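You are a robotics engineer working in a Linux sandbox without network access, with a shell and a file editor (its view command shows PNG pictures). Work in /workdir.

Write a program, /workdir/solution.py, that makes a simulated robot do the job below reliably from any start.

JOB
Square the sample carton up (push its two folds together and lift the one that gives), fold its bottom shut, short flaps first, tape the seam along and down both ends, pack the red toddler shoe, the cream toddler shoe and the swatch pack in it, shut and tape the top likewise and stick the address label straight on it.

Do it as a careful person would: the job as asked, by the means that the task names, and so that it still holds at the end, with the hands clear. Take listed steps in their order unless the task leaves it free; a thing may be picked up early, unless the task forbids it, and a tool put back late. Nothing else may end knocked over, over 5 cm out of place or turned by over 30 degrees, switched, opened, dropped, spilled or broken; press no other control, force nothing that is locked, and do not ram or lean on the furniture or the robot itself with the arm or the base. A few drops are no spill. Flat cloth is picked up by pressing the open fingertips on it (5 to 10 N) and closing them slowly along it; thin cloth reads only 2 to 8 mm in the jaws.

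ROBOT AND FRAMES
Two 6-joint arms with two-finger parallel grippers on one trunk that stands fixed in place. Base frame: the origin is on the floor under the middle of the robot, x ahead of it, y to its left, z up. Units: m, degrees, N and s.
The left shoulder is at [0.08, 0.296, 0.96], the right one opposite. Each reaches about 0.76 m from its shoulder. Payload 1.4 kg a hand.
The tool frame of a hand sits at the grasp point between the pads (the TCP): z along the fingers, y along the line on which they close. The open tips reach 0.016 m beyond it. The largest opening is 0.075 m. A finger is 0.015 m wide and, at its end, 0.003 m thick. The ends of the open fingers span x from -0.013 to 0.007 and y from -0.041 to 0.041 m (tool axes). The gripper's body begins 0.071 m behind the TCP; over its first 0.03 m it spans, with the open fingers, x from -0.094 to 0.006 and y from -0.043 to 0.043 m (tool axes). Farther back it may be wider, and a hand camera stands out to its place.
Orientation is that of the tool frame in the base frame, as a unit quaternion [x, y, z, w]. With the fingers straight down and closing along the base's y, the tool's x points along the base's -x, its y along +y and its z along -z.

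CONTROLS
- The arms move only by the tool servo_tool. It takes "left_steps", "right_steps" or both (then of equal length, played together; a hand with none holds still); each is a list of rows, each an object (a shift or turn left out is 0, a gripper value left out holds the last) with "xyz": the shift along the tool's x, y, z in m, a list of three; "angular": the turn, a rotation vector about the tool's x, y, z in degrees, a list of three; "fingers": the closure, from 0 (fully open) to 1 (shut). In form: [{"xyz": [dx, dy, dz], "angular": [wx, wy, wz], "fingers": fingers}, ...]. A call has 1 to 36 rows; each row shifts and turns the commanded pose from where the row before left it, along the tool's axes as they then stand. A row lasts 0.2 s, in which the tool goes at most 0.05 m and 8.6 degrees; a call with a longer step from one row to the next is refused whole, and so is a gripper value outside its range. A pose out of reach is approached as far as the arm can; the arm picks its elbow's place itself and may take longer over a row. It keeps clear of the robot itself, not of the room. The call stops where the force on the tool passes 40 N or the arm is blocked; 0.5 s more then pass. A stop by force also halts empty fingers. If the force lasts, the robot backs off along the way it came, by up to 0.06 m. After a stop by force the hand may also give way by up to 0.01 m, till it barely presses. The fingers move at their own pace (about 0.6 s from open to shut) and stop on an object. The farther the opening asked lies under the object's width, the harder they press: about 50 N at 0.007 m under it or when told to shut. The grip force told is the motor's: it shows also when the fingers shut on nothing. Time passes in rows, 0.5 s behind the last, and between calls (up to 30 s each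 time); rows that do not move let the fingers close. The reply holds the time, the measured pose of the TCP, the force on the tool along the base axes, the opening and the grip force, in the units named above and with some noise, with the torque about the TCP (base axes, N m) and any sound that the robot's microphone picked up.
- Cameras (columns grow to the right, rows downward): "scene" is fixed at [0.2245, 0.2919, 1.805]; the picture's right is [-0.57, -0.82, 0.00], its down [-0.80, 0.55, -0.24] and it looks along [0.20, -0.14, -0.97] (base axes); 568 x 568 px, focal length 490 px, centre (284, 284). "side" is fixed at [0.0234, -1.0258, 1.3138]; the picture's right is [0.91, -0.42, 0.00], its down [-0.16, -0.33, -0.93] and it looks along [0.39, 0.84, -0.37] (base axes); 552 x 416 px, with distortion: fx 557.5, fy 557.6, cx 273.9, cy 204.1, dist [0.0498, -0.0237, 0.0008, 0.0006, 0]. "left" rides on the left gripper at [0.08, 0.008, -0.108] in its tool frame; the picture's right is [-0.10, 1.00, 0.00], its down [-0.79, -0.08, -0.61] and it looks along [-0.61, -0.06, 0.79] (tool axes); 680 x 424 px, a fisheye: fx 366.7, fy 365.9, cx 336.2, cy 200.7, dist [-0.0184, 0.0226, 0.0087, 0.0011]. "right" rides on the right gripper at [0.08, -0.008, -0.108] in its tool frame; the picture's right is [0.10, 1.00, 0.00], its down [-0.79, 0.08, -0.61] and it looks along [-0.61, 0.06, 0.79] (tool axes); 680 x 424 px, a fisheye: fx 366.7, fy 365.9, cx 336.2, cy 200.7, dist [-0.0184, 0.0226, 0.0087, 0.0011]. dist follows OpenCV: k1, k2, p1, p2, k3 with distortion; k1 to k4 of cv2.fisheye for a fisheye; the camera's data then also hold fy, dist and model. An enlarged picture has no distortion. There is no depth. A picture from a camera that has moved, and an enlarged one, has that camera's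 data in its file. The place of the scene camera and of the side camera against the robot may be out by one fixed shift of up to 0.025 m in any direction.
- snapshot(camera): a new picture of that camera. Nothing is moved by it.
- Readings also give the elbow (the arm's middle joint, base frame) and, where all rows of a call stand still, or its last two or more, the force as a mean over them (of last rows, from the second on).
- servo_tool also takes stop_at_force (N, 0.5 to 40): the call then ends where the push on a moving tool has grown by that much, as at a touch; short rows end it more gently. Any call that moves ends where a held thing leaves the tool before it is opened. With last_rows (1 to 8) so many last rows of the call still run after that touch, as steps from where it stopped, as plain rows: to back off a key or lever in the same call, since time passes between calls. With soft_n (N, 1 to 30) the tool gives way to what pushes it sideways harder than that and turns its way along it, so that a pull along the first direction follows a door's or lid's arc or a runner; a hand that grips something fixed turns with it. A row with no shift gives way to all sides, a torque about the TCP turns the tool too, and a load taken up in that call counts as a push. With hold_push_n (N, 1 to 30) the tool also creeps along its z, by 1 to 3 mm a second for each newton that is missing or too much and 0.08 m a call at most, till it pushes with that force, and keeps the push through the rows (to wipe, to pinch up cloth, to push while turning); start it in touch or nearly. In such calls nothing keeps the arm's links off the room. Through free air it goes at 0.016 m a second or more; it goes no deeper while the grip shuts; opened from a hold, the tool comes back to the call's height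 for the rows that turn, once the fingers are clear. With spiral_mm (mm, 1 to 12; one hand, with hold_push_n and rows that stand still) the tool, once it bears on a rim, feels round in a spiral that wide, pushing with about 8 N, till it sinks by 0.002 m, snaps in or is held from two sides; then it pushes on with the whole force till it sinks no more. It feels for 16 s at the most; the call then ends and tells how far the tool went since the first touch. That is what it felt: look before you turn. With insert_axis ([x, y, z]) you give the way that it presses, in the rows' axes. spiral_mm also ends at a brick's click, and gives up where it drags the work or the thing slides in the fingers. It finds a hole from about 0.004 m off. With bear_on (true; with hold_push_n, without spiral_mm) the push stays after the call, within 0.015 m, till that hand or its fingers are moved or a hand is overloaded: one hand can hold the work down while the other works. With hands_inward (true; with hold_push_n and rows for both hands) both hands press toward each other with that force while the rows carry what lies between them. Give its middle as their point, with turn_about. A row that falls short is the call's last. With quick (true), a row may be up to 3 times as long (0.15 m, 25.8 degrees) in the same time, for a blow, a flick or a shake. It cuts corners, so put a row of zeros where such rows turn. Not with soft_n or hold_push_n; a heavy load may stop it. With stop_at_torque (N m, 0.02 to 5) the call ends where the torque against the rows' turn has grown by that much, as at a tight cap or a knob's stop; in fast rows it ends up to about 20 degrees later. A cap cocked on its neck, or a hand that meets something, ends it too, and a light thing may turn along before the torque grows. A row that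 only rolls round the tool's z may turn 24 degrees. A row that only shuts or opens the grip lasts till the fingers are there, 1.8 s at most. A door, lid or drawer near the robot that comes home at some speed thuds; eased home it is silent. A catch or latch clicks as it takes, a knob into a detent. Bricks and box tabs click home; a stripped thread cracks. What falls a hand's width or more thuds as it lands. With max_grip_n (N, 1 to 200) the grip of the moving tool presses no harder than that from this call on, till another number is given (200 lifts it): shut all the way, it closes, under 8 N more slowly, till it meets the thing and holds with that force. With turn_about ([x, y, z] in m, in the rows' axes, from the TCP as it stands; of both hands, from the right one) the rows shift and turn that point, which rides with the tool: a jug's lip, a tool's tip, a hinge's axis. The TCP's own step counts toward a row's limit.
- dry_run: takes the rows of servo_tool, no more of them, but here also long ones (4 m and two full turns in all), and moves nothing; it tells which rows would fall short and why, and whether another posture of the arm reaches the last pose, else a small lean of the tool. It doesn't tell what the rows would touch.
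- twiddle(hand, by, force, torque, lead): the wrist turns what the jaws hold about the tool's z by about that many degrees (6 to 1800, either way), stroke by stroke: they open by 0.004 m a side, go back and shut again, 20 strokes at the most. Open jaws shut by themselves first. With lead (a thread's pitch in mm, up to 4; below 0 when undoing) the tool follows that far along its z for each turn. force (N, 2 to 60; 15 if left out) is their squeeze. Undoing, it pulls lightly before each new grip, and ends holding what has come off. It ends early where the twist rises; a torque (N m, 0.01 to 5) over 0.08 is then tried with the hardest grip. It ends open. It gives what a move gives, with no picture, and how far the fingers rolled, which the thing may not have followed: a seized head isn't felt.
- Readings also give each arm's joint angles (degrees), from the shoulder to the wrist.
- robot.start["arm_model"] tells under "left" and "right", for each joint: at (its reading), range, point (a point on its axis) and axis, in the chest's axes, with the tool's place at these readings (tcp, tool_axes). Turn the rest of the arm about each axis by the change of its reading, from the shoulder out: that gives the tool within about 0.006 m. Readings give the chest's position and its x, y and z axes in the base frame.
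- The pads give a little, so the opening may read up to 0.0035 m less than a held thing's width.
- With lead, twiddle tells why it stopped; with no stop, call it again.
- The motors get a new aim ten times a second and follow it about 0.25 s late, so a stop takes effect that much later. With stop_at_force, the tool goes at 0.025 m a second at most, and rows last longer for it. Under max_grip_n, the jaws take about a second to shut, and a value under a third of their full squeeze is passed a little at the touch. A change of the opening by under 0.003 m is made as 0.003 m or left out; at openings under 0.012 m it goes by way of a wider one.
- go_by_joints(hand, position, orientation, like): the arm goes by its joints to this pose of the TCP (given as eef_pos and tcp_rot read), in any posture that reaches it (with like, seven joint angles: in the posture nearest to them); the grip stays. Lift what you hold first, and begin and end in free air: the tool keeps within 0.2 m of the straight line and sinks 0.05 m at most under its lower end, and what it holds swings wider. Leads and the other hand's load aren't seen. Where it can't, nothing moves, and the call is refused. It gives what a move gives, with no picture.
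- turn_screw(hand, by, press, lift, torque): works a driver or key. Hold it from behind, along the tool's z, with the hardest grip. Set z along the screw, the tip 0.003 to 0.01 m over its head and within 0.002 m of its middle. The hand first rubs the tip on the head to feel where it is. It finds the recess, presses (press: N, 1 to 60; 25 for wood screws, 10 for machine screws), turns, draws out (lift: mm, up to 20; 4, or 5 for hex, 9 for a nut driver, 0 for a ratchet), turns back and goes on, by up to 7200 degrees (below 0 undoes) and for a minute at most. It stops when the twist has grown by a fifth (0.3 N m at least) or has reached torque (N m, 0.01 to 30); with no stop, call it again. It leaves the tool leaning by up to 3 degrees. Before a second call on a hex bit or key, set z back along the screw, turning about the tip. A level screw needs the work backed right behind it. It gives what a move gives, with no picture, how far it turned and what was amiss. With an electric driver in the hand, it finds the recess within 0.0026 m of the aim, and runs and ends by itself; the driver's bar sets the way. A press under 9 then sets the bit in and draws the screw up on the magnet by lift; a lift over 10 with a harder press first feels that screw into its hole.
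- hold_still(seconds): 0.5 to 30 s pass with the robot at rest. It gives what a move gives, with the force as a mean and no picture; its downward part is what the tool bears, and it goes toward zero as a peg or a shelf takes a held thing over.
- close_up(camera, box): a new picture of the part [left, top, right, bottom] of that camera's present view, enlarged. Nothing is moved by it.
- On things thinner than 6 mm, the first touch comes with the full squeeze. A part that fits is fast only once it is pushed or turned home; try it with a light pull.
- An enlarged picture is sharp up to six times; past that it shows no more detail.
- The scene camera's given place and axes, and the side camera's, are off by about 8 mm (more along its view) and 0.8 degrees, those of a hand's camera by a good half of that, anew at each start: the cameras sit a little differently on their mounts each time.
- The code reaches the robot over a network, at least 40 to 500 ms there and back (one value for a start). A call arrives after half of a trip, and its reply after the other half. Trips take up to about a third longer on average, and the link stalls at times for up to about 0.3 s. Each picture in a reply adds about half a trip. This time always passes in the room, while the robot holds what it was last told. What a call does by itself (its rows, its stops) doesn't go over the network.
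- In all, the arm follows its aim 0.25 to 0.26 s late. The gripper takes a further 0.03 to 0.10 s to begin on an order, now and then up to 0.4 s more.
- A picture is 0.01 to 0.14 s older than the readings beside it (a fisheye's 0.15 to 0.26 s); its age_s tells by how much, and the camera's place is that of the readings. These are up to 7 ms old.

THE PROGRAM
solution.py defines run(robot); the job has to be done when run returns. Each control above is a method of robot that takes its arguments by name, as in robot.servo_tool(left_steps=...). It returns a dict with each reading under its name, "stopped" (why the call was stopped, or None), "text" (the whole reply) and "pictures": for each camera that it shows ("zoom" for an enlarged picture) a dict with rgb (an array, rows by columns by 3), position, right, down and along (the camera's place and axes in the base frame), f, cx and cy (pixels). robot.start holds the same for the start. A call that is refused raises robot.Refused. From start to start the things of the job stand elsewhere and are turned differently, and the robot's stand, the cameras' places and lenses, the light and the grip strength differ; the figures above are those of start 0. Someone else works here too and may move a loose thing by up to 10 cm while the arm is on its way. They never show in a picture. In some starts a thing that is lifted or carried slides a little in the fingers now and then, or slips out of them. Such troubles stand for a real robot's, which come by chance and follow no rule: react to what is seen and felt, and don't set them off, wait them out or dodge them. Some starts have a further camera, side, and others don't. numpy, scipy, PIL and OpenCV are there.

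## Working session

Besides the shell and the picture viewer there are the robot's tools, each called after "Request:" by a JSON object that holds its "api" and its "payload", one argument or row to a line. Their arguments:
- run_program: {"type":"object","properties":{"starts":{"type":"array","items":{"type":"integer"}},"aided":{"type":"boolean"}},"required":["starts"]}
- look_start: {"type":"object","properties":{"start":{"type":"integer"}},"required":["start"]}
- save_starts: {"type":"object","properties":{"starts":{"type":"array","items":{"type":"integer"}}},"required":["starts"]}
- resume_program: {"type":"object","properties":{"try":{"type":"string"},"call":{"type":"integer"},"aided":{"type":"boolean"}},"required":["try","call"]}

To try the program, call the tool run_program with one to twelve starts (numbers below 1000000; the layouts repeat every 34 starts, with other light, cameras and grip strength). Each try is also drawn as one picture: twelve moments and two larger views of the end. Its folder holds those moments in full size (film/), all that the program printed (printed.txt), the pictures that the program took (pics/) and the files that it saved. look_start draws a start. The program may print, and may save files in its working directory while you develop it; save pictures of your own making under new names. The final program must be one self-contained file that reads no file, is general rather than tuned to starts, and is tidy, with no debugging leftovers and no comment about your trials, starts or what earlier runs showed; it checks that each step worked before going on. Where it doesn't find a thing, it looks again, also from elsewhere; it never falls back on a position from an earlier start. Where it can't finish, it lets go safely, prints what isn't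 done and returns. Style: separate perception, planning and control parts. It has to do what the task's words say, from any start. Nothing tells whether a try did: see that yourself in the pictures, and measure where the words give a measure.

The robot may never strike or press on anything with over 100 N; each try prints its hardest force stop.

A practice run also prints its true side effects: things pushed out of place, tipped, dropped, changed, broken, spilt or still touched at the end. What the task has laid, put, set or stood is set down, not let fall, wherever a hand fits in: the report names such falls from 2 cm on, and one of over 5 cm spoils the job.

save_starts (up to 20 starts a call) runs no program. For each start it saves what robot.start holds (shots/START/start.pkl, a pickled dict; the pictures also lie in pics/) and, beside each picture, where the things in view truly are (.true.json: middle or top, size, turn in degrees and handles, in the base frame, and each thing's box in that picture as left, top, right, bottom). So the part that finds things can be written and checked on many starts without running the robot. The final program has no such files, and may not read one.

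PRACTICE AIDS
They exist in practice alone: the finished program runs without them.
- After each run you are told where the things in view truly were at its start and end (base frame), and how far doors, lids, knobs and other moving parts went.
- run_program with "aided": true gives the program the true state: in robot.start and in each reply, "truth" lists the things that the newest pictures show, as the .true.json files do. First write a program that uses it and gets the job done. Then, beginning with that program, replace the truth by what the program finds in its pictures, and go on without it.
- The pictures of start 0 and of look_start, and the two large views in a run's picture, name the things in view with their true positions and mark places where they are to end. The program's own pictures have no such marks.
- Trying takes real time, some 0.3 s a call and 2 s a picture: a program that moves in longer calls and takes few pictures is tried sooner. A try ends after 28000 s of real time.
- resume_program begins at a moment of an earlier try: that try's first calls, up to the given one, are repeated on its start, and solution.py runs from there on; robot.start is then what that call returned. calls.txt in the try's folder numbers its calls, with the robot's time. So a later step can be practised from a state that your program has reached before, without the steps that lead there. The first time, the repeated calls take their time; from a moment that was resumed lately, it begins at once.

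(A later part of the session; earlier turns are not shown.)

```bash
cd /workdir && cat src/b_perception.py
```

```text
# ======================================================================================================
# PERCEPTION
# ======================================================================================================

BOX_EDGES = [(a, a + bit) for a in range(8) for bit in (1, 2, 4) if not a & bit]


class View:
    """A picture with its camera."""

    def __init__(self, picture):
        self.rgb = np.asarray(picture['rgb'], np.uint8)
        self.origin = np.array(picture['position'], float)
        self.axes = np.column_stack([picture['right'], picture['down'], picture['along']])
        self.focus = np.array([picture['f'], picture.get('fy', picture['f'])], float)
        self.middle = np.array([picture['cx'], picture['cy']], float) - 0.5
        self.fisheye = picture['dist'] if picture.get('model') == 'fisheye' else None

    def placed(self, origin, axes):
        view = copy.copy(self)
        view.origin, view.axes = origin, axes
        return view

    def project(self, points):
        local = (np.asarray(points) - self.origin) @ self.axes
        if self.fisheye is None:
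            return self.middle + self.focus * local[..., :2] / local[..., 2:]
        radius = np.linalg.norm(local[..., :2], axis=-1, keepdims=True) + 1e-9
        angle = np.arctan2(radius, local[..., 2:]).clip(0, 1.4)
        angle = angle * np.polyval([*self.fisheye[::-1], 1], angle ** 2)
        return self.middle + self.focus * local[..., :2] * angle / radius

    def on_level(self, pixels, z):
        """Where the rays through pixels of an undistorted picture meet the level z."""
        flat = (np.asarray(pixels, float) - self.middle) / self.focus
        rays = np.concatenate([flat, np.ones_like(flat[..., :1])], -1) @ self.axes.T
        return self.origin + rays * (z - self.origin[2]) / rays[..., 2:]

    def pixel_size(self, point):
        return np.linalg.norm(point - self.origin, axis=-1) / self.focus[0]

    def shows(self, pixels):
        return ((pixels > 3) & (pixels < np.array(self.rgb.shape[1::-1]) - 4)).all(-1)

    def silhouette(self, boxes):
        image = np.zeros(self.rgb.shape[:2], np.uint8)
        for box in boxes:
            points = self.project(box.corners() if self.fisheye is None else edge_points([box]))
            cv2.fillConvexPoly(image, cv2.convexHull(np.round(points * 16).astype(np.int32)), 1, shift=4)
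        return image > 0


def edge_points(boxes, count=10):
    """Points along the boxes' edges, leaving out the very short ones."""
    ends = np.array([box.corners() for box in boxes])[:, BOX_EDGES].reshape(-1, 2, 3)
    ends = ends[np.linalg.norm(ends[:, 0] - ends[:, 1], axis=1) > 0.012]
    share = ((np.arange(count) + 0.5) / count)[:, None]
    return (ends[:, :1] * (1 - share) + ends[:, 1:] * share).reshape(-1, 3)


def disc(radius):
    return cv2.getStructuringElement(cv2.MORPH_ELLIPSE, (2 * max(1, round(radius)) + 1,) * 2)


def morph(mask, operation, radius):
    return cv2.morphologyEx(mask.astype(np.uint8), operation, disc(radius)) > 0


def blobs(mask):
    """The connected parts of a mask with their holes filled, largest first."""
    contours = cv2.findContours(mask.astype(np.uint8), cv2.RETR_EXTERNAL, cv2.CHAIN_APPROX_NONE)[0]
    for contour in sorted(contours, key=cv2.contourArea, reverse=True):
        yield cv2.drawContours(np.zeros(mask.shape, np.uint8), [contour], 0, 1, -1) > 0


def filled(mask):
    contours = cv2.findContours(mask.astype(np.uint8), cv2.RETR_EXTERNAL, cv2.CHAIN_APPROX_NONE)[0]
    return cv2.drawContours(np.zeros(mask.shape, np.uint8), contours, -1, 1, -1) > 0


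def hull(mask):
    corners = cv2.convexHull(np.argwhere(mask)[:, ::-1].astype(np.int32))
    return cv2.fillConvexPoly(np.zeros(mask.shape, np.uint8), corners, 1) > 0


def signed_distance(mask):
    inside, outside = (cv2.distanceTransform(part.astype(np.uint8), cv2.DIST_L2, 5) for part in (mask, ~mask))
    return np.where(mask, 0.5 - inside, outside - 0.5).clip(-1000, 1000).astype(float)


def sample(image, pixels):
    return map_coordinates(image, np.moveaxis(pixels[..., ::-1], -1, 0), order=1, mode='nearest')


def outline_of(view, boxes):
    """Which of the boxes' edge points lie on their outline in the view."""
    pixels = view.project(edge_points(boxes))
    silhouette = filled(morph(view.silhouette(boxes), cv2.MORPH_CLOSE, 0.005 / view.pixel_size(boxes[0].centre)))
    return view.shows(pixels) & (sample(signed_distance(silhouette), pixels) > -1.3)


def table_white(view):
    """The table's colour in a view."""
    spots = np.stack(np.meshgrid(np.arange(0.3, 0.68, 0.01), np.arange(-0.5, 0.55, 0.01), [TABLE]), -1).reshape(-1, 3)
    pixels = view.project(spots)
    columns, rows = pixels[view.shows(pixels)].astype(int).T
    colours = view.rgb[rows, columns].astype(float)
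    if len(colours) < 50:
        raise Trouble('the table is not in view')
    blue = colours[:, 2]
    low, high = np.percentile(blue[blue >= 0.68 * np.percentile(blue, 98)], (45, 80))
    return np.median(colours[(blue >= low) & (blue <= high)], axis=0)


class Look:
    """A view with its colours against the table's (how red, yellow and bright) and the part that the arms hide."""

    def __init__(self, view, white, balls=()):
        self.view = view
        self.pixel = (view.origin[2] - TABLE - 0.05) / view.focus[0]
        level = (cv2.GaussianBlur(view.rgb.astype(np.float32), (0, 0), 0.7) + 2) / (white + 2)
        self.red = np.log(level[..., 0] / level[..., 1])
        self.yellow = np.log(level[..., 1] / level[..., 2])
        self.bright = level[..., 1]
        warm = self.red + self.yellow
        self.brown = (warm > 0.27) & (self.red > 0.3 * self.yellow) & (self.red < 1.5 * self.yellow) & (self.bright > 0.045)
        self.card = self.brown & (warm < 0.85) & (self.bright > 0.2)
        self.reddish = (self.red > 0.35) & (self.yellow < 0.35 * self.red)
        self.blue = (self.yellow < -0.2) & (self.red < 0.05)
        self.dark = (self.bright < 0.45) & (np.abs(self.red) + np.abs(self.yellow) < 0.3) | (self.bright < 0.1)
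        hidden = np.zeros(self.red.shape, np.uint8)
        for ball in balls:
            centre = np.clip(view.project(ball[:3]), -1e5, 1e5).astype(int)
            cv2.circle(hidden, tuple(centre.tolist()), int((ball[3] + 0.012) / view.pixel_size(ball[:3])), 1, -1)
        self.hidden = hidden > 0

    def patches(self, mask, z, least=0.0):
        """Each connected part of a mask, with the rectangle that it covers on the level z: (part, place, length, width)."""
        for part in blobs(mask):
            contour = max(cv2.findContours(part.astype(np.uint8), cv2.RETR_EXTERNAL, cv2.CHAIN_APPROX_NONE)[0], key=len)
            points = self.view.on_level(contour[:, 0], z)[:, :2].astype(np.float32)
            if cv2.contourArea(points) < least:
                return
            centre, size, angle = cv2.minAreaRect(points * 1000)
            place = Placed(np.array([centre[0] / 1000, centre[1] / 1000, z]), angle + 90 * (size[1] > size[0]))
            yield part, place, max(size) / 1000, min(size) / 1000

    def clean(self, mask, specks=0.0, gaps=0.0):
        """A mask without specks and gaps up to these radii."""
        if specks:
            mask = morph(mask, cv2.MORPH_OPEN, specks / self.pixel)
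        return morph(mask, cv2.MORPH_CLOSE, gaps / self.pixel) if gaps else mask

    def at(self, image, points):
        return sample(image.astype(float), self.view.project(np.array(points)))

    def fit(self, mask, model, count, reach=0.012):
        """Fits the outline of model(x), a list of boxes, to a mask; gives x and the share of the outline that agrees."""
        distance, x = signed_distance(mask), np.zeros(count + 1)
        size = self.view.pixel_size(model(x)[0].centre)
        for scale in (reach, reach / 3, 0.0015):
            outline = outline_of(self.view, model(x))
            seen = outline & (self.at(self.hidden, edge_points(model(x))) < 0.5)
            if seen.sum() <= 0.45 * outline.sum():
                return x, 0.0

            def misfit(x):
                """The last of x is how many mm the mask spills over the outline."""
                return (self.at(distance, edge_points(model(x))[seen]) * size + x[-1] / 1000) / scale

            x = least_squares(lambda x: np.r_[misfit(x), 0.02 * x, x[-1] * 0.001 / scale], x, loss='cauchy', max_nfev=15, ftol=1e-3).x
        agrees = np.abs(misfit(x)) < 2.2
        slopes = np.array([misfit(x + step) - misfit(x - step) for step in np.eye(count + 1)[:2] * 2])[:, agrees] * 1.5 / 4
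        return x, float(agrees.mean()) * (np.linalg.eigvalsh(slopes @ slopes.T)[0] > 3 and abs(x[-1]) < 7)


def nudged(thing, x):
    """A thing shifted by x[0] and x[1] mm and turned by x[2] degrees."""
    return thing.moved(x[0] / 1000, x[1] / 1000, x[2])


def in_reach(place, farthest=0.78):
    return 0.15 < place.centre[0] < farthest and abs(place.centre[1]) < 0.68


def find_flat_carton(look):
    mask = look.clean(look.card, 0.002, 0.005)
    for _, place, length, width in look.patches(look.clean(mask, 0.02), TABLE + 0.01, 0.05):
        if abs(length - 2 * FlatCarton.HALF) < 0.04 and abs(width - HEIGHT - 2 * FLAP) < 0.04:
            def slot_brightness(flat):
                return min(look.at(look.bright, [flat.spot(along, across, TABLE + 0.012) for across in (-0.11, -0.08, 0.08, 0.11)]).mean()
                           for along in WIDTH - flat.HALF + np.arange(-0.02, 0.02, 0.001))

            flat = min((FlatCarton(place.centre, wrap(place.heading + half) - 90) for half in (90, 270)), key=slot_brightness)
            x, agreement = look.fit(mask, lambda x: nudged(flat, x).boxes(), 3)
            if agreement > 0.6:
                return nudged(flat, x)
    return None


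def find_carton(look, *states, least=0.62, most_hidden=0.25):
    """The flat or squared carton, in that one of the states which fits best; their places need only be rough."""
    colour = look.card if isinstance(states[0], FlatCarton) else look.brown
    walled_in = look.clean(filled(look.clean(colour, gaps=0.005)), 0.02)
    mask = look.clean(look.clean(colour | walled_in, gaps=0.001), 0.002, 0.005)
    mask = np.any([part for part, *_ in look.patches(mask, TABLE, 0.003)] or [mask], axis=0)
    bulk = next(blobs(look.clean(next(blobs(mask), mask), 0.03)), None)
    if bulk is None:
        return None

    def middle(image):
        return look.view.on_level(np.argwhere(image).mean(0)[::-1], TABLE + 0.1) if image.any() else ZERO

    def limp(state):
        return isinstance(state, Carton) and state.lower == OPEN and state.upper != SHUT

    def fit(start):
        def varied(x):
            return replace(nudged(start, x), shear=start.shear + x[3]) if limp(start) else nudged(start, x)

        x, agreement = look.fit(mask, lambda x: varied(x).boxes(), 3 + limp(start))
        covered = look.view.silhouette(varied(x).boxes())
        likely = (agreement > least and look.hidden[filled(covered)].mean() < most_hidden
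                  and (mask | look.dark | look.reddish)[covered & ~look.hidden].mean() > 0.88 and top_agrees(look, varied(x)))
        return agreement * likely, varied(x)

    def centred(state):
        return state.moved(*(middle(bulk) - middle(filled(look.view.silhouette(state.boxes()))))[:2])

    fits = [fit(state) for state in states]
    starts = [centred(state) for state in states]
    starts += [centred(replace(state, shear=shear)) for state in states if limp(state) for shear in (0, -25) if abs(shear - state.shear) > 12]
    for turned in (0, 15, -15, 35, -35, 60, -60, 90):
        if max(agreement for agreement, _ in fits) > (0.85 if abs(turned) < 30 else 0):
            break
        fits += [fit(start.moved(0, 0, turned)) for start in starts if abs(turned) < 40 or not (limp(start) and start.lying)]
    agreement, carton = max(fits, key=lambda found: found[0])
    return carton if agreement else None


def top_agrees(look, carton):
    """With one end shut, a lying carton has nearly the outline of a standing one; its top is plain, theirs taped or hollow."""
    if isinstance(carton, FlatCarton) or {carton.upper, carton.lower} != {OPEN, SHUT}:
        return True
    z = TABLE + (WIDTH + 2 * BOARD if carton.lying else HEIGHT + FLAP)
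    spots = [carton.spot(along, across, z) for along in np.linspace(-0.11, 0.11, 23) for across in np.linspace(-0.075, 0.04, 6)]
    darker, brighter = np.percentile(look.at(look.bright, spots)[look.at(look.hidden, spots) < 0.5], (15, 85))
    shaded, has_tape = darker < 0.45 * brighter, np.mean(taped(look, carton, z)) > 0.4
    if carton.lying:
        return not shaded and not has_tape
    return has_tape or carton.upper == OPEN


def taped(look, carton, z):
    """For each twelfth of the carton's middle line, from left to right: whether its colour differs from the card's beside it."""
    def colour(along, offsets):
        points = [carton.spot(along + step, offset, z) for step in (-0.003, 0, 0.003) for offset in offsets]
        return np.median([look.at(look.red, points), look.at(look.yellow, points)], axis=1)

    return [np.linalg.norm(colour(along, (-0.014, -0.008, 0.008, 0.014)) - colour(along, (-0.04, -0.034, 0.034, 0.04))) > 0.05
            for along in (np.arange(12) - 5.5) * LENGTH / 12]


def flap_angle(look, carton, outward):
    """How far the upper long flap on the side `outward` is folded, by where its free edge shows: 0 if none does, None if it is hidden."""
    spread = np.linspace(-0.46, 0.46, 23)[:, None] * carton.along * LENGTH
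    contrasts = {}
    for angle in range(14, 66):
        edge = carton.on_flap(outward, angle, FLAP)[0] + spread
        edge = edge[look.at(look.hidden, edge) < 0.5]
        if len(edge) < 12:
            return None
        sides = [look.at(look.bright, edge + outward * step) for step in (-0.002, 0.002)]
        contrasts[angle] = np.median(np.abs(np.log(sides[0] / sides[1])))
    return max(contrasts, key=contrasts.get) if max(contrasts.values()) > 0.15 else 0


def find_gun(look):
    """The handle is a bar of a brighter red than the shoe's; the head beside it tells which way round and which way up the gun lies."""
    scarlet = look.clean(look.reddish & (look.bright * np.exp(look.red) > 0.52), 0.002)
    red = look.clean(look.reddish & morph(scarlet, cv2.MORPH_DILATE, 0.003 / look.pixel), 0.002)
    for part, place, length, width in look.patches(red, TABLE + 0.035, 0.001):
        if 0.075 < length < 0.155 and width < 0.055 and in_reach(place, 0.9):
            gun = max(guns_with_handle(place, length), key=partial(head_likeness, look))
            x, agreement = look.fit(part, lambda x: nudged(gun, x).handle(), 3, reach=0.006)
            covered = gun.cant == 180
            gun = gun if covered else nudged(gun, x)
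            if head_likeness(look, gun) > 0.6 and (covered or agreement > 0.6):
                return gun
    return None


def guns_with_handle(place, length):
    """Guns in all their rests, whose handles have one end in common with this bar."""
    for way, skew, end, rest in itertools.product((0, 180), (0, -8, 8), (1, -1), Gun.RESTS):
        bar = place.moved(0, 0, way + skew)
        gun = Gun(bar.spot(end * length / 2, 0, TABLE), wrap(bar.heading), *rest)
        yield gun.moved(*(gun.centre - gun.point(Gun.HANDLE + AHEAD * end * 0.063))[:2])


def head_likeness(look, gun):
    """How well the picture agrees with the gun's head: a grey plate, a brown roll with a red hub, a roller, and nothing brown round it."""
    plain, facing = ~look.brown & ~look.reddish, np.sign(gun.frame[:, 2] @ (look.view.origin - gun.point(gun.ROLL)))
    parts = [(gun.wheel(gun.ROLL, 0.07, 0.042), plain), (gun.wheel(gun.ROLL, 0.05, 0.024), look.brown),
             (gun.wheel(gun.ROLL + UP * 0.025 * facing, 0.035, 0.001), look.reddish),
             (gun.wheel(gun.ROLLER, Gun.ROLLER_RADIUS, 0.025), look.brown | look.dark)]
    parts.insert(1 if facing > 0 else 4, (gun.plate(), plain))
    free, shares, weights = ~look.hidden, [0], [1]
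    for boxes, colour in parts[::-1]:
        shown = look.view.silhouette(boxes) & free
        free = free & ~shown
        if shown.any():
            shares.append(colour[shown].mean())
            weights.append(min(math.sqrt(shown.sum()) * look.pixel * 1000, 40) * (0.5 if colour is plain else 1))
    return np.average(shares, weights=weights) * (sum(weights) > 75)


def heel_share(look, shoe, mask):
    return look.at(mask, [shoe.spot(-back, aside, TABLE + 0.03) for back in np.linspace(0.01, 0.055, 10) for aside in (-0.008, 0, 0.008)]).mean()


def as_shoe(look, mask, insole=None):
    """The part of a mask that has the size of a shoe and covers the insole, which shows at the heel's end.

    The heel stands higher than the toe, so in a slanting view the shoe seems longer and turned.
    """
    for part, place, length, width in look.patches(mask, TABLE + 0.02, 0.0035):
        slant = (place.centre - look.view.origin) / (look.view.origin[2] - TABLE)
        along, across, _ = np.abs(slant @ place.axes)
        if (0.125 - 0.015 * along < length < 0.157 + 0.045 * along and 0.041 < width < 0.062 + 0.015 * across and in_reach(place)
                and (insole is None or part[insole].mean() > 0.8)):
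            points = look.view.on_level(np.argwhere(part)[:, ::-1], TABLE + 0.02)[:, :2]
            shoe = Shoe(place.centre, heading_of(np.linalg.eigh(np.cov(points.T))[1][:, 1]))
            shoe = replace(shoe, centre=shoe.centre + shoe.across * ((points.mean(0) - shoe.centre[:2]) @ shoe.across[:2]))
            shoe = max((shoe, shoe.moved(0, 0, 180)), key=lambda shoe: heel_share(look, shoe, ~look.reddish if insole is None else insole))
            return shoe.moved(0, 0, 15 * slant @ shoe.across - 2)
    return None


def find_red_shoe(look):
    """Its brown insole tells it from the gun's handle."""
    uppers = [hull(part) for part, *_ in look.patches(look.clean(look.reddish, gaps=0.004), TABLE + 0.02, 0.0015)]
    for mask in [look.reddish | look.brown, look.reddish | look.brown & look.clean(look.reddish, gaps=0.025), *uppers]:
        shoe = as_shoe(look, look.clean(look.clean(mask, gaps=0.004), 0.004))
        if shoe and heel_share(look, shoe, ~look.reddish) > 0.3:
            return shoe
    return None


def find_cream_shoe(look):
    """Its brown insole tells where it is; a little more yellow than the table, or a sharp edge, tells its outline."""
    yellow = cv2.GaussianBlur(look.yellow, (0, 0), 1.5)
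    edge = np.abs(cv2.GaussianBlur(look.bright, (0, 0), 3) - look.bright)
    for insole, place, length, width in look.patches(look.clean(look.brown, 0.002, 0.002), TABLE + 0.025, 0.0005):
        rim = morph(insole, cv2.MORPH_DILATE, 0.008 / look.view.pixel_size(place.centre)) & ~insole
        if length < 0.095 and width < 0.045 and length > 1.6 * width and in_reach(place) and look.reddish[rim].mean() < 0.1:
            table = np.median(look.at(yellow, place.centre + turn(UP, np.arange(0, 360, 10)) @ (0.07, 0, 0)))
            for step, sharp in itertools.product((0.04, 0.03, 0.055, 0.022), (0.06, 0.035)):
                shoe = as_shoe(look, look.clean(np.any(list(itertools.islice(blobs(look.clean(
                    (yellow > table + step) | (edge > sharp) | insole, gaps=0.002)), 12)), axis=0), 0.007), insole)
                if shoe:
                    return shoe
    return None


def find_swatch(look):
    """The pack is blue at both ends of its white band."""
    mask = look.clean(look.blue, 0.002)
    ends = [patch for patch in look.patches(mask, TABLE + Swatch.SIZE[2], 0.0003) if in_reach(patch[1]) and patch[2] < 0.09]
    for first, second in itertools.combinations_with_replacement(ends, 2):
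        _, place, length, width = next(look.patches(hull(first[0] | second[0]), TABLE + Swatch.SIZE[2]))
        if abs(length - Swatch.SIZE[0]) < 0.012 and abs(width - Swatch.SIZE[1]) < 0.012:
            return Swatch(place.centre, place.heading)
    return None


def find_label_on_feeder(look):
    """The label is the bright tongue that reaches into the dark top of the feeder."""
    top = TABLE + Label.FEEDER_HEIGHT
    dark = look.clean(look.dark, 0.004)
    for part, place, length, width in look.patches(dark, top, 0.004):
        if not (length < 0.19 and width > 0.1 and in_reach(place)):
            continue
        for _, tongue, *size in look.patches(look.clean(hull(part) & ~part, 0.01), top, 0.004):
            ways = [(Label(tongue.centre, wrap(tongue.heading + 90 * quarter)), size[quarter % 2] / 2) for quarter in range(4)]
            label, half = min(ways, key=lambda way: look.at(part, [way[0].spot(way[1] + out, aside, top) for out in (0.003, 0.007, 0.011)
                                                                  for aside in (-0.02, 0, 0.02)]).mean())
            label = replace(label, centre=label.spot(Label.HALF[0] - half, 0, top))
            free_end = look.view.silhouette([label.block((0.025, 0.1), (-0.07, 0.07), 0.074, 0.076)])
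            shown = copy.copy(look)
            shown.hidden = look.hidden | free_end
            x, agreement = shown.fit(~part, lambda x: nudged(label, x).sheet(), 3, reach=0.006)
            if agreement > 0.75:
                return nudged(label, x)
    return None


def find_label_over_carton(look, expected):
    white = (look.red + look.yellow < 0.18) & (look.bright > 0.5) & look.clean(look.brown, gaps=0.05)
    mask = look.clean(look.clean(white, gaps=0.004), 0.004)
    x, agreement = look.fit(mask, lambda x: nudged(expected, x).sheet(), 3)
    return nudged(expected, x) if agreement > 0.55 else None


def is_background(views):
    """Whether a point of the tool shows the table in a hand's first view and card in its second, rather than a held thing."""
    first, second = (cv2.getRectSubPix(view.rgb, (15, 9), view.project(point).tolist()).mean((0, 1)) + 4 for view, point in views)
    red, _, blue = second / first
    return first[2] > 0.5 * np.percentile(views[0][0].rgb[..., 2], 90) and blue < 0.6 and red > 1.2 * blue


def find_table_edge(look):
    """The table's front edge, as x = slope * y + offset: the line along which its bright top meets something darker."""
    lines = np.array(list(itertools.product(np.arange(-0.3, 0.3, 0.015), np.arange(0.14, 0.42, 0.004))))
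    ys = np.arange(-0.6, 0.6, 0.02)
    points = (lines[:, :1] * ys + lines[:, 1:])[..., None] * AHEAD + ys[:, None] * LEFTWARD + TABLE * UP
    inner, outer = (look.at(look.bright, points + AHEAD * step) for step in (0.011, -0.003))
    return tuple(lines[(np.log(inner / outer).clip(0, 0.2) * (inner > 0.6)).mean(1).argmax()])


def find_fingertips(looks, camera):
    """The open fingertips in a hand's camera (placed in the tool frame): the top of what is dark in all of its looks."""
    fingers = morph(np.max([look.bright for look in looks], axis=0) < 0.42, cv2.MORPH_OPEN, 1)
    expected = camera.project(Calibration.FINGERTIPS)
    rows, columns = np.nonzero(np.any([part for part in itertools.islice(blobs(fingers), 2) if part[-60:].any()] or [fingers], axis=0))
    tips = []
    for column, _ in expected:
        near = np.abs(columns - column) < 70
        if not near.any():
            return None
        end = near & (rows < rows[near].min() + 3)
        tips.append((columns[end].mean(), rows[near].min() - 0.5))
    return np.array(tips) if np.abs(tips - expected).max() < 65 else None


class Calibration:
    """Finds the errors of the arms' readings and of the cameras' places from the flat carton's outline in many looks."""
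    FINGERTIPS = np.array([[0.005, -0.039, 0.016], [0.005, 0.039, 0.016]])
    FLAT_SPREAD = [0.03, 0.03, 3]
    SCENE_SPREAD = [0.014] * 3 + [0.6] * 3 + [1]
    HAND_SPREAD = [0.45, 0.25, 0.4, 2.3, 1.6, 2.0] + [0.0063] * 3 + [0.003, 0.003, 0.0075] + [0.35] * 3 + [1]

    def __init__(self, flat, scene_look, hand_looks):
        """hand_looks holds for each hand a list of (look, joint angles)."""
        self.start, self.scene_look, self.hand_looks = flat, scene_look, hand_looks
        self.spread = np.array(self.FLAT_SPREAD + self.SCENE_SPREAD + self.HAND_SPREAD * 2)
        self.cameras, self.tips = {}, {}
        for hand, looks in hand_looks.items():
            view, (tcp, axes, _, _) = looks[0][0].view, forward(hand, looks[0][1])
            self.cameras[hand] = view.placed(axes.T @ (view.origin - tcp), axes.T @ view.axes)
            self.tips[hand] = find_fingertips([look for look, _ in looks], self.cameras[hand])
        self.looks = [scene_look] + [look for hand in SIDE for look, _ in hand_looks[hand]]
        self._unpack(np.zeros(len(self.spread)))
        self.distances = [signed_distance(self._carton_mask(look)) for look in self.looks]

    def _carton_mask(self, look):
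        expected = look.view.silhouette(self.start.boxes())
        mask = morph(morph(look.card, cv2.MORPH_OPEN, 3), cv2.MORPH_CLOSE, 5)
        return np.any([part for part in itertools.islice(blobs(mask), 4) if expected[part].mean() > 0.4] or [mask], axis=0)

    def _unpack(self, x):
        flat, scene, *hands = np.split(x * self.spread, (3, 10, 26))
        self.flat = self.start.moved(*flat)
        self.scene_error = scene[:3], from_rotvec(scene[3:6])
        view = self.scene_look.view
        self.views = [view.placed(view.origin + scene[:3], self.scene_error[1] @ view.axes)]
        self.arm_error, self.mount_error, self.tip_misfit, self.spills = {}, {}, [], [scene[6]]
        for hand, values in zip(SIDE, hands):
            offsets, shift, slide, twist, spill = np.split(values, (6, 9, 12, 15))
            self.spills += [*spill] * len(self.hand_looks[hand])
            self.arm_error[hand] = offsets, shift
            camera = self.cameras[hand]
            camera = camera.placed(camera.origin + camera.axes @ slide, camera.axes @ from_rotvec(twist))
            self.mount_error[hand] = camera.origin - self.cameras[hand].origin, camera.axes @ self.cameras[hand].axes.T
            tcps, frames, _, _ = forward(hand, np.array([joints for _, joints in self.hand_looks[hand]]) + offsets)
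            self.views += [camera.placed(tcp + shift + axes @ camera.origin, axes @ camera.axes) for tcp, axes in zip(tcps, frames)]
            if self.tips[hand] is not None:
                self.tip_misfit.append((camera.project(self.FINGERTIPS) - self.tips[hand]).ravel() / 2)

    def solve(self):
        """Sets flat, scene_error, arm_error and mount_error; gives the share of all outlines that agrees."""
        x = np.zeros(len(self.spread))
        covers = [signed_distance(morph(look.dark, cv2.MORPH_OPEN, 5) | look.hidden) for look in self.looks]
        for scale, weight in ((40, 0.05), (20, 0.1), (8, 0.25), (3, 0.4), (1.5, 0.25)):
            points = edge_points(self.flat.boxes())
            chosen = [outline_of(view, self.flat.boxes()) & (sample(cover, view.project(points)) > min(scale, 15) + 3)
                      for view, cover in zip(self.views, covers)]

            def misfit(x):
                self._unpack(x)
                points = edge_points(self.flat.boxes())
                return np.concatenate([sample(distance, view.project(points[seen])) + spill
                                       for view, distance, spill, seen in zip(self.views, self.distances, self.spills, chosen)])

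            def residuals(x):
                off = misfit(x)
                return np.concatenate([weight * off / np.sqrt(1 + (off / scale) ** 2), *self.tip_misfit, x])

            x = least_squares(residuals, x, max_nfev=8, ftol=2e-3).x
            off = misfit(x)
        return float(np.mean(np.abs(off) < 2.5))


class Eyes:
    """Takes the pictures, with the measured errors of the cameras' places taken out."""

    def __init__(self, robot):
        self.robot = robot
        self.scene = View(robot.start['pictures']['scene'])
        self.white = table_white(self.scene)
        self.scene_error = ZERO, EYE
        self.mount_error = {hand: (ZERO, EYE) for hand in SIDE}

    def overview(self, balls):
        self.scene = View(self.robot.snapshot(camera='scene')['pictures']['scene'])
        self.white = table_white(self.scene)
        return Look(self._righted(self.scene), self.white, balls)

    def zoom(self, centre, radius, balls):
        view = self._righted(self.scene)
        middle, half = view.project(centre), radius / view.pixel_size(centre)
        size = np.array(view.rgb.shape[1::-1])
        box = np.r_[np.clip(middle - half, 0, size - 20), np.clip(middle + half, 20, size)].round().astype(int)
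        return Look(self._righted(View(self.robot.close_up(camera='scene', box=box.tolist())['pictures']['zoom'])), self.white, balls)

    def as_read(self, hand):
        """A hand camera's look, from where the readings put it."""
        view = View(self.robot.snapshot(camera=hand)['pictures'][hand])
        return Look(view, table_white(view))

    def hand_view(self, hand, pose, read_pose):
        (tcp, axes), (read_tcp, read_axes), (slide, twist) = pose, read_pose, self.mount_error[hand]
        view = View(self.robot.snapshot(camera=hand)['pictures'][hand])
        return view.placed(tcp + axes @ (read_axes.T @ (view.origin - read_tcp) + slide), axes @ twist @ read_axes.T @ view.axes)

    @staticmethod
    def from_above(view):
        """A hand camera's look, redrawn as if that camera looked straight down."""
        down = View(dict(rgb=view.rgb, position=view.origin, right=-LEFTWARD, down=-AHEAD, along=-UP, f=420, cx=360, cy=360))
        pixels = view.project(down.on_level(np.indices((720, 720)).T, TABLE))
        down.rgb = cv2.remap(view.rgb, pixels.astype(np.float32), None, cv2.INTER_LINEAR)
        return Look(down, table_white(view))

    def _righted(self, view):
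        shift, twist = self.scene_error
        return view.placed(view.origin + shift, twist @ view.axes)
```

```bash
cd /workdir && cat src/d_control.py
```

```text
# ======================================================================================================
# CONTROL
# ======================================================================================================

JOINT_FRICTION = np.array([0.33, 0.9, 0.85, 0.85, 0.8, 0.85])
JOINT_STIFFNESS = np.radians([80, 80, 80, 10, 10, 10.0])
ROWS_PER_CALL, ROW_SHIFT, ROW_TURN = 36, 0.049, 8.5
SLIGHT_LACK = 0.022


class Blocked(Trouble):
    """A move ended before its last row."""


class Arms:
    """Drives the soft arms: each command leads its aim by what joint friction, pushes and loads take away."""

    def __init__(self, robot):
        self.robot = robot
        self.reading = robot.start
        self.heard = ''
        self.error = {hand: (np.zeros(6), ZERO) for hand in SIDE}
        self.command, self.doubt, self.sense, self.aim = {}, {}, {}, {}
        for hand in SIDE:
            self.aim[hand] = Aim(ZERO, EYE, self.opening(hand))
            self._restart(hand)

    def read_pose(self, hand):
        return np.array(self.reading[hand + '_eef_pos']), Rotation.from_quat(self.reading[hand + '_tcp_rot']).as_matrix()

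    def pose(self, hand):
        """Pose of the tool, with the measured error of the readings taken out."""
        offsets, shift = self.error[hand]
        tcp, axes, _, _ = forward(hand, self.joints(hand) + offsets)
        return tcp + shift, axes

    def point(self, hand):
        """Where the aimed point of the tool has got to."""
        tcp, axes = self.pose(hand)
        return tcp + axes @ self.aim[hand].at

    def lag(self, hand):
        return self.aim[hand].point - self.point(hand)

    def joints(self, hand):
        return np.delete(self.reading[hand + '_joint angles'], 2)

    def true_joints(self, hand):
        """The joint angles with which a flawless arm would have the tool's pose."""
        return inverse(hand, *self.pose(hand))[0]

    def correct(self, error):
        """Takes up each arm's measured joint offsets and shift."""
        self.error = error
        for hand in SIDE:
            tcp, axes = self.pose(hand)
            self.aim[hand] = Aim(tcp, axes, self.aim[hand].opening, at=ZERO)

    def opening(self, hand):
        return self.reading[hand + '_grip_width']

    def wait(self, seconds):
        self.reading = self.robot.hold_still(seconds=seconds)

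    def grip(self, hand, opening, force=200):
        self.aim[hand] = replace(self.aim[hand], opening=opening)
        self.reading = self.robot.servo_tool(**{hand + '_steps': [{'fingers': 1 - opening / FULL_OPENING}]}, max_grip_n=force)
        self.doubt[hand] += 9 * ('out of reach' in self.reading['text'])

    def settle(self, *hands):
        """Takes out what free hands still lack of their aims."""
        for _ in range(2):
            late = [hand for hand in hands if np.linalg.norm(self.lag(hand)) > 0.0025]
            for hand in late:
                self.doubt[hand] += 3
            if late:
                self.move({hand: [self.aim[hand]] for hand in late})

    def relieve(self, hand):
        """Raises a hand until it no longer presses on what it has set down, so that it does not lunge when it opens."""
        for _ in range(5):
            if self.reading[hand + '_contact_force'][2] > 6.5:
                self.work({hand: [self.aim[hand].shifted(UP * 0.006)]})

    def where(self, hand):
        """The aim at which the hand would rest where it is."""
        return replace(self.aim[hand], point=self.point(hand), axes=self.pose(hand)[1], push=ZERO)

    def work(self, paths, step=0.012, swing=5):
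        """Moves hands that are in touch with something."""
        self.move(paths, step, swing, free=False)

    def move(self, paths, step=0.03, swing=7, free=True):
        """Takes the hands through their lists of aims in step with each other."""
        self.heard = ''
        for _ in range(4):
            paths = self._play(self._sample(paths, step, swing), free)
            if not paths:
                return
        raise Blocked('the fingers keep catching')

    def _play(self, fine, free):
        """Gives the aims that remain if the robot stops because open fingers have lost touch with the work."""
        leads = {hand: self._lead(hand, aims, free) for hand, aims in fine.items()}
        poses = {hand: list(zip(*forward(hand, lead[0])[:2], [aim.opening for aim in fine[hand]])) for hand, lead in leads.items()}
        goals = [dict(zip(poses, together)) for together in zip(*poses.values())]
        done = 0
        while done <= len(goals):
            rows = list(itertools.islice(self._rows(goals + goals[-1:], done), ROWS_PER_CALL))
            played, lost = self._send([row for _, row in rows])
            done = (math.floor if played == ROWS_PER_CALL else math.ceil)(rows[played - 1][0])
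            if lost and not fine.get(lost, [self.aim[lost]])[-1].opening:
                raise Blocked('what the fingers held has left them')
            if lost:
                return {hand: aims[min(done, len(aims)) - 1:] for hand, aims in fine.items()}
        for hand, (commands, expected, sense) in leads.items():
            self.aim[hand], self.sense[hand] = fine[hand][-1], sense
            self.doubt[hand] += 0.25
            if free and np.allclose(self.command[hand][0], poses[hand][-1][0]):
                self._reckon(hand, *forward(hand, commands[-1] + self.joints(hand) - expected)[:2])
        return None

    def _reckon(self, hand, tcp, axes):
        """Draws the command, which is known only as a sum of rows, toward the one that the readings point to."""
        old_tcp, old_axes = self.command[hand]
        off = max(np.linalg.norm(tcp - old_tcp) / 0.02, angle_between(old_axes, axes) / 6)
        doubt = self.doubt[hand] + 3 * (off > 0.5)
        trust = doubt / (doubt + 1) / max(off, 1)
        self.command[hand], self.doubt[hand] = (old_tcp + (tcp - old_tcp) * trust, slerp(old_axes, axes, trust)), doubt * (1 - trust)

    def _rows(self, goals, first):
        """Poses no more than a row apart, each with the number of goals that are reached by then."""
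        last = dict(self.command)
        for index in range(first, len(goals)):
            legs = {hand: (*last[hand][:2], *pose) for hand, pose in goals[index].items()}
            count = math.ceil(max(max(np.linalg.norm(p1 - p0) / ROW_SHIFT, angle_between(r0, r1) / ROW_TURN, 1)
                                  for p0, r0, p1, r1, _ in legs.values()))
            for share in np.arange(1, count + 1) / count:
                yield index + share, {hand: (p0 + (p1 - p0) * share, slerp(r0, r1, share), opening)
                                      for hand, (p0, r0, p1, r1, opening) in legs.items()}
            last = goals[index]

    def _send(self, rows):
        """One call. Tells how many rows were played, for a row that falls short is the last, and which hand lost its hold."""
        before, steps = [self.command] + rows, {hand + '_steps': [] for hand in rows[0]}
        for last, row in zip(before, rows):
            for hand, (tcp, axes, opening) in row.items():
                back = last[hand][1].T
                steps[hand + '_steps'].append({'xyz': (back @ (tcp - last[hand][0])).tolist(), 'angular': rotvec(back @ axes).tolist(),
                                               'fingers': float(np.clip(1 - opening / FULL_OPENING, 0, 1))})
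        self.reading = self.robot.servo_tool(**steps)
        text, reason = self.reading['text'], self.reading['stopped']
        self.heard += ' '.join(line for line in text.splitlines() if 'heard' in line)
        if reason:
            for hand in SIDE:
                self._restart(hand)
            lost = re.search(r'row (\d+) \((left|right) hand\): the held thing left', reason)
            if not lost:
                raise Blocked(reason)
            return int(lost[1]), lost[2]
        short = re.findall(r'(left|right) hand out of reach.*?row (\d+).*?short by ([\d.]+) m', text)
        played = min([int(row) for _, row, _ in short] + [len(rows)])
        self.command = {**self.command, **{hand: pose[:2] for hand, pose in rows[played - 1].items()}}
        for hand, _, lack in short:
            (p0, r0), (p1, r1) = before[played - 1][hand][:2], self.command[hand]
            back = min((float(lack) + 1e-4) / (np.linalg.norm(p1 - p0) + 1e-4), 1)
            self.command[hand], self.doubt[hand] = (p1 + (p0 - p1) * back, slerp(r1, r0, back)), 9.0
        if any(float(lack) > SLIGHT_LACK for _, _, lack in short):
            self.aim = {hand: self.where(hand) for hand in SIDE}
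            raise Blocked('the aim is out of reach')
        return played, None

    def _restart(self, hand):
        """Takes up the place where the hand stands as its command."""
        self.command[hand], self.doubt[hand], self.sense[hand] = self.read_pose(hand), 9.0, np.zeros(6)
        self.aim[hand] = self.where(hand)

    def _sample(self, paths, step, swing):
        fine = {hand: [self.aim[hand]] for hand in paths}
        for index in range(max(len(path) for path in paths.values())):
            legs = {hand: (fine[hand][-1], path[min(index, len(path) - 1)]) for hand, path in paths.items()}
            count = max(max(np.linalg.norm(goal.tcp - start.tcp) / step, angle_between(start.axes, goal.axes) / swing,
                            np.linalg.norm(goal.push - start.push) / 4, abs(goal.weight - start.weight) / 0.5, 1)
                        for start, goal in legs.values())
            count = math.ceil(count - 1e-3)
            for hand, (start, goal) in legs.items():
                fine[hand] += [start.toward(goal, (row + 1) / count) for row in range(count)]
        return fine

    def _lead(self, hand, aims, free):
        """Joint commands for the aims, where the joints should then end, and which way each last turned."""
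        offsets, shift = self.error[hand]
        wanted = inverse(hand, np.array([aim.tcp - shift for aim in aims]), np.array([aim.axes for aim in aims]))[0] - offsets
        wanted = wanted.clip(JOINT_LOW + 1, JOINT_HIGH - 1)
        expected, sense, commands = self.joints(hand) if free else wanted[0], self.sense[hand], []
        for index, aim in enumerate(aims):
            change = wanted[max(index, 1)] - expected
            moving = np.abs(change) > (0.12 if free else 0.03)
            sense = np.where(moving, np.sign(change), sense)
            if index:
                expected = np.where(moving, wanted[index], expected)
            lift = UP * aim.weight
            wrench = np.r_[aim.push + lift, np.cross(aim.axes @ aim.at, aim.push) + np.cross(aim.axes @ aim.weight_at, lift)]
            give = jacobian(hand, wanted[index]).T @ wrench / JOINT_STIFFNESS if wrench.any() else 0
            commands.append(np.clip(expected + JOINT_FRICTION * sense + give, JOINT_LOW + 0.3, JOINT_HIGH - 0.3))
        return np.array(commands), expected, sense
```

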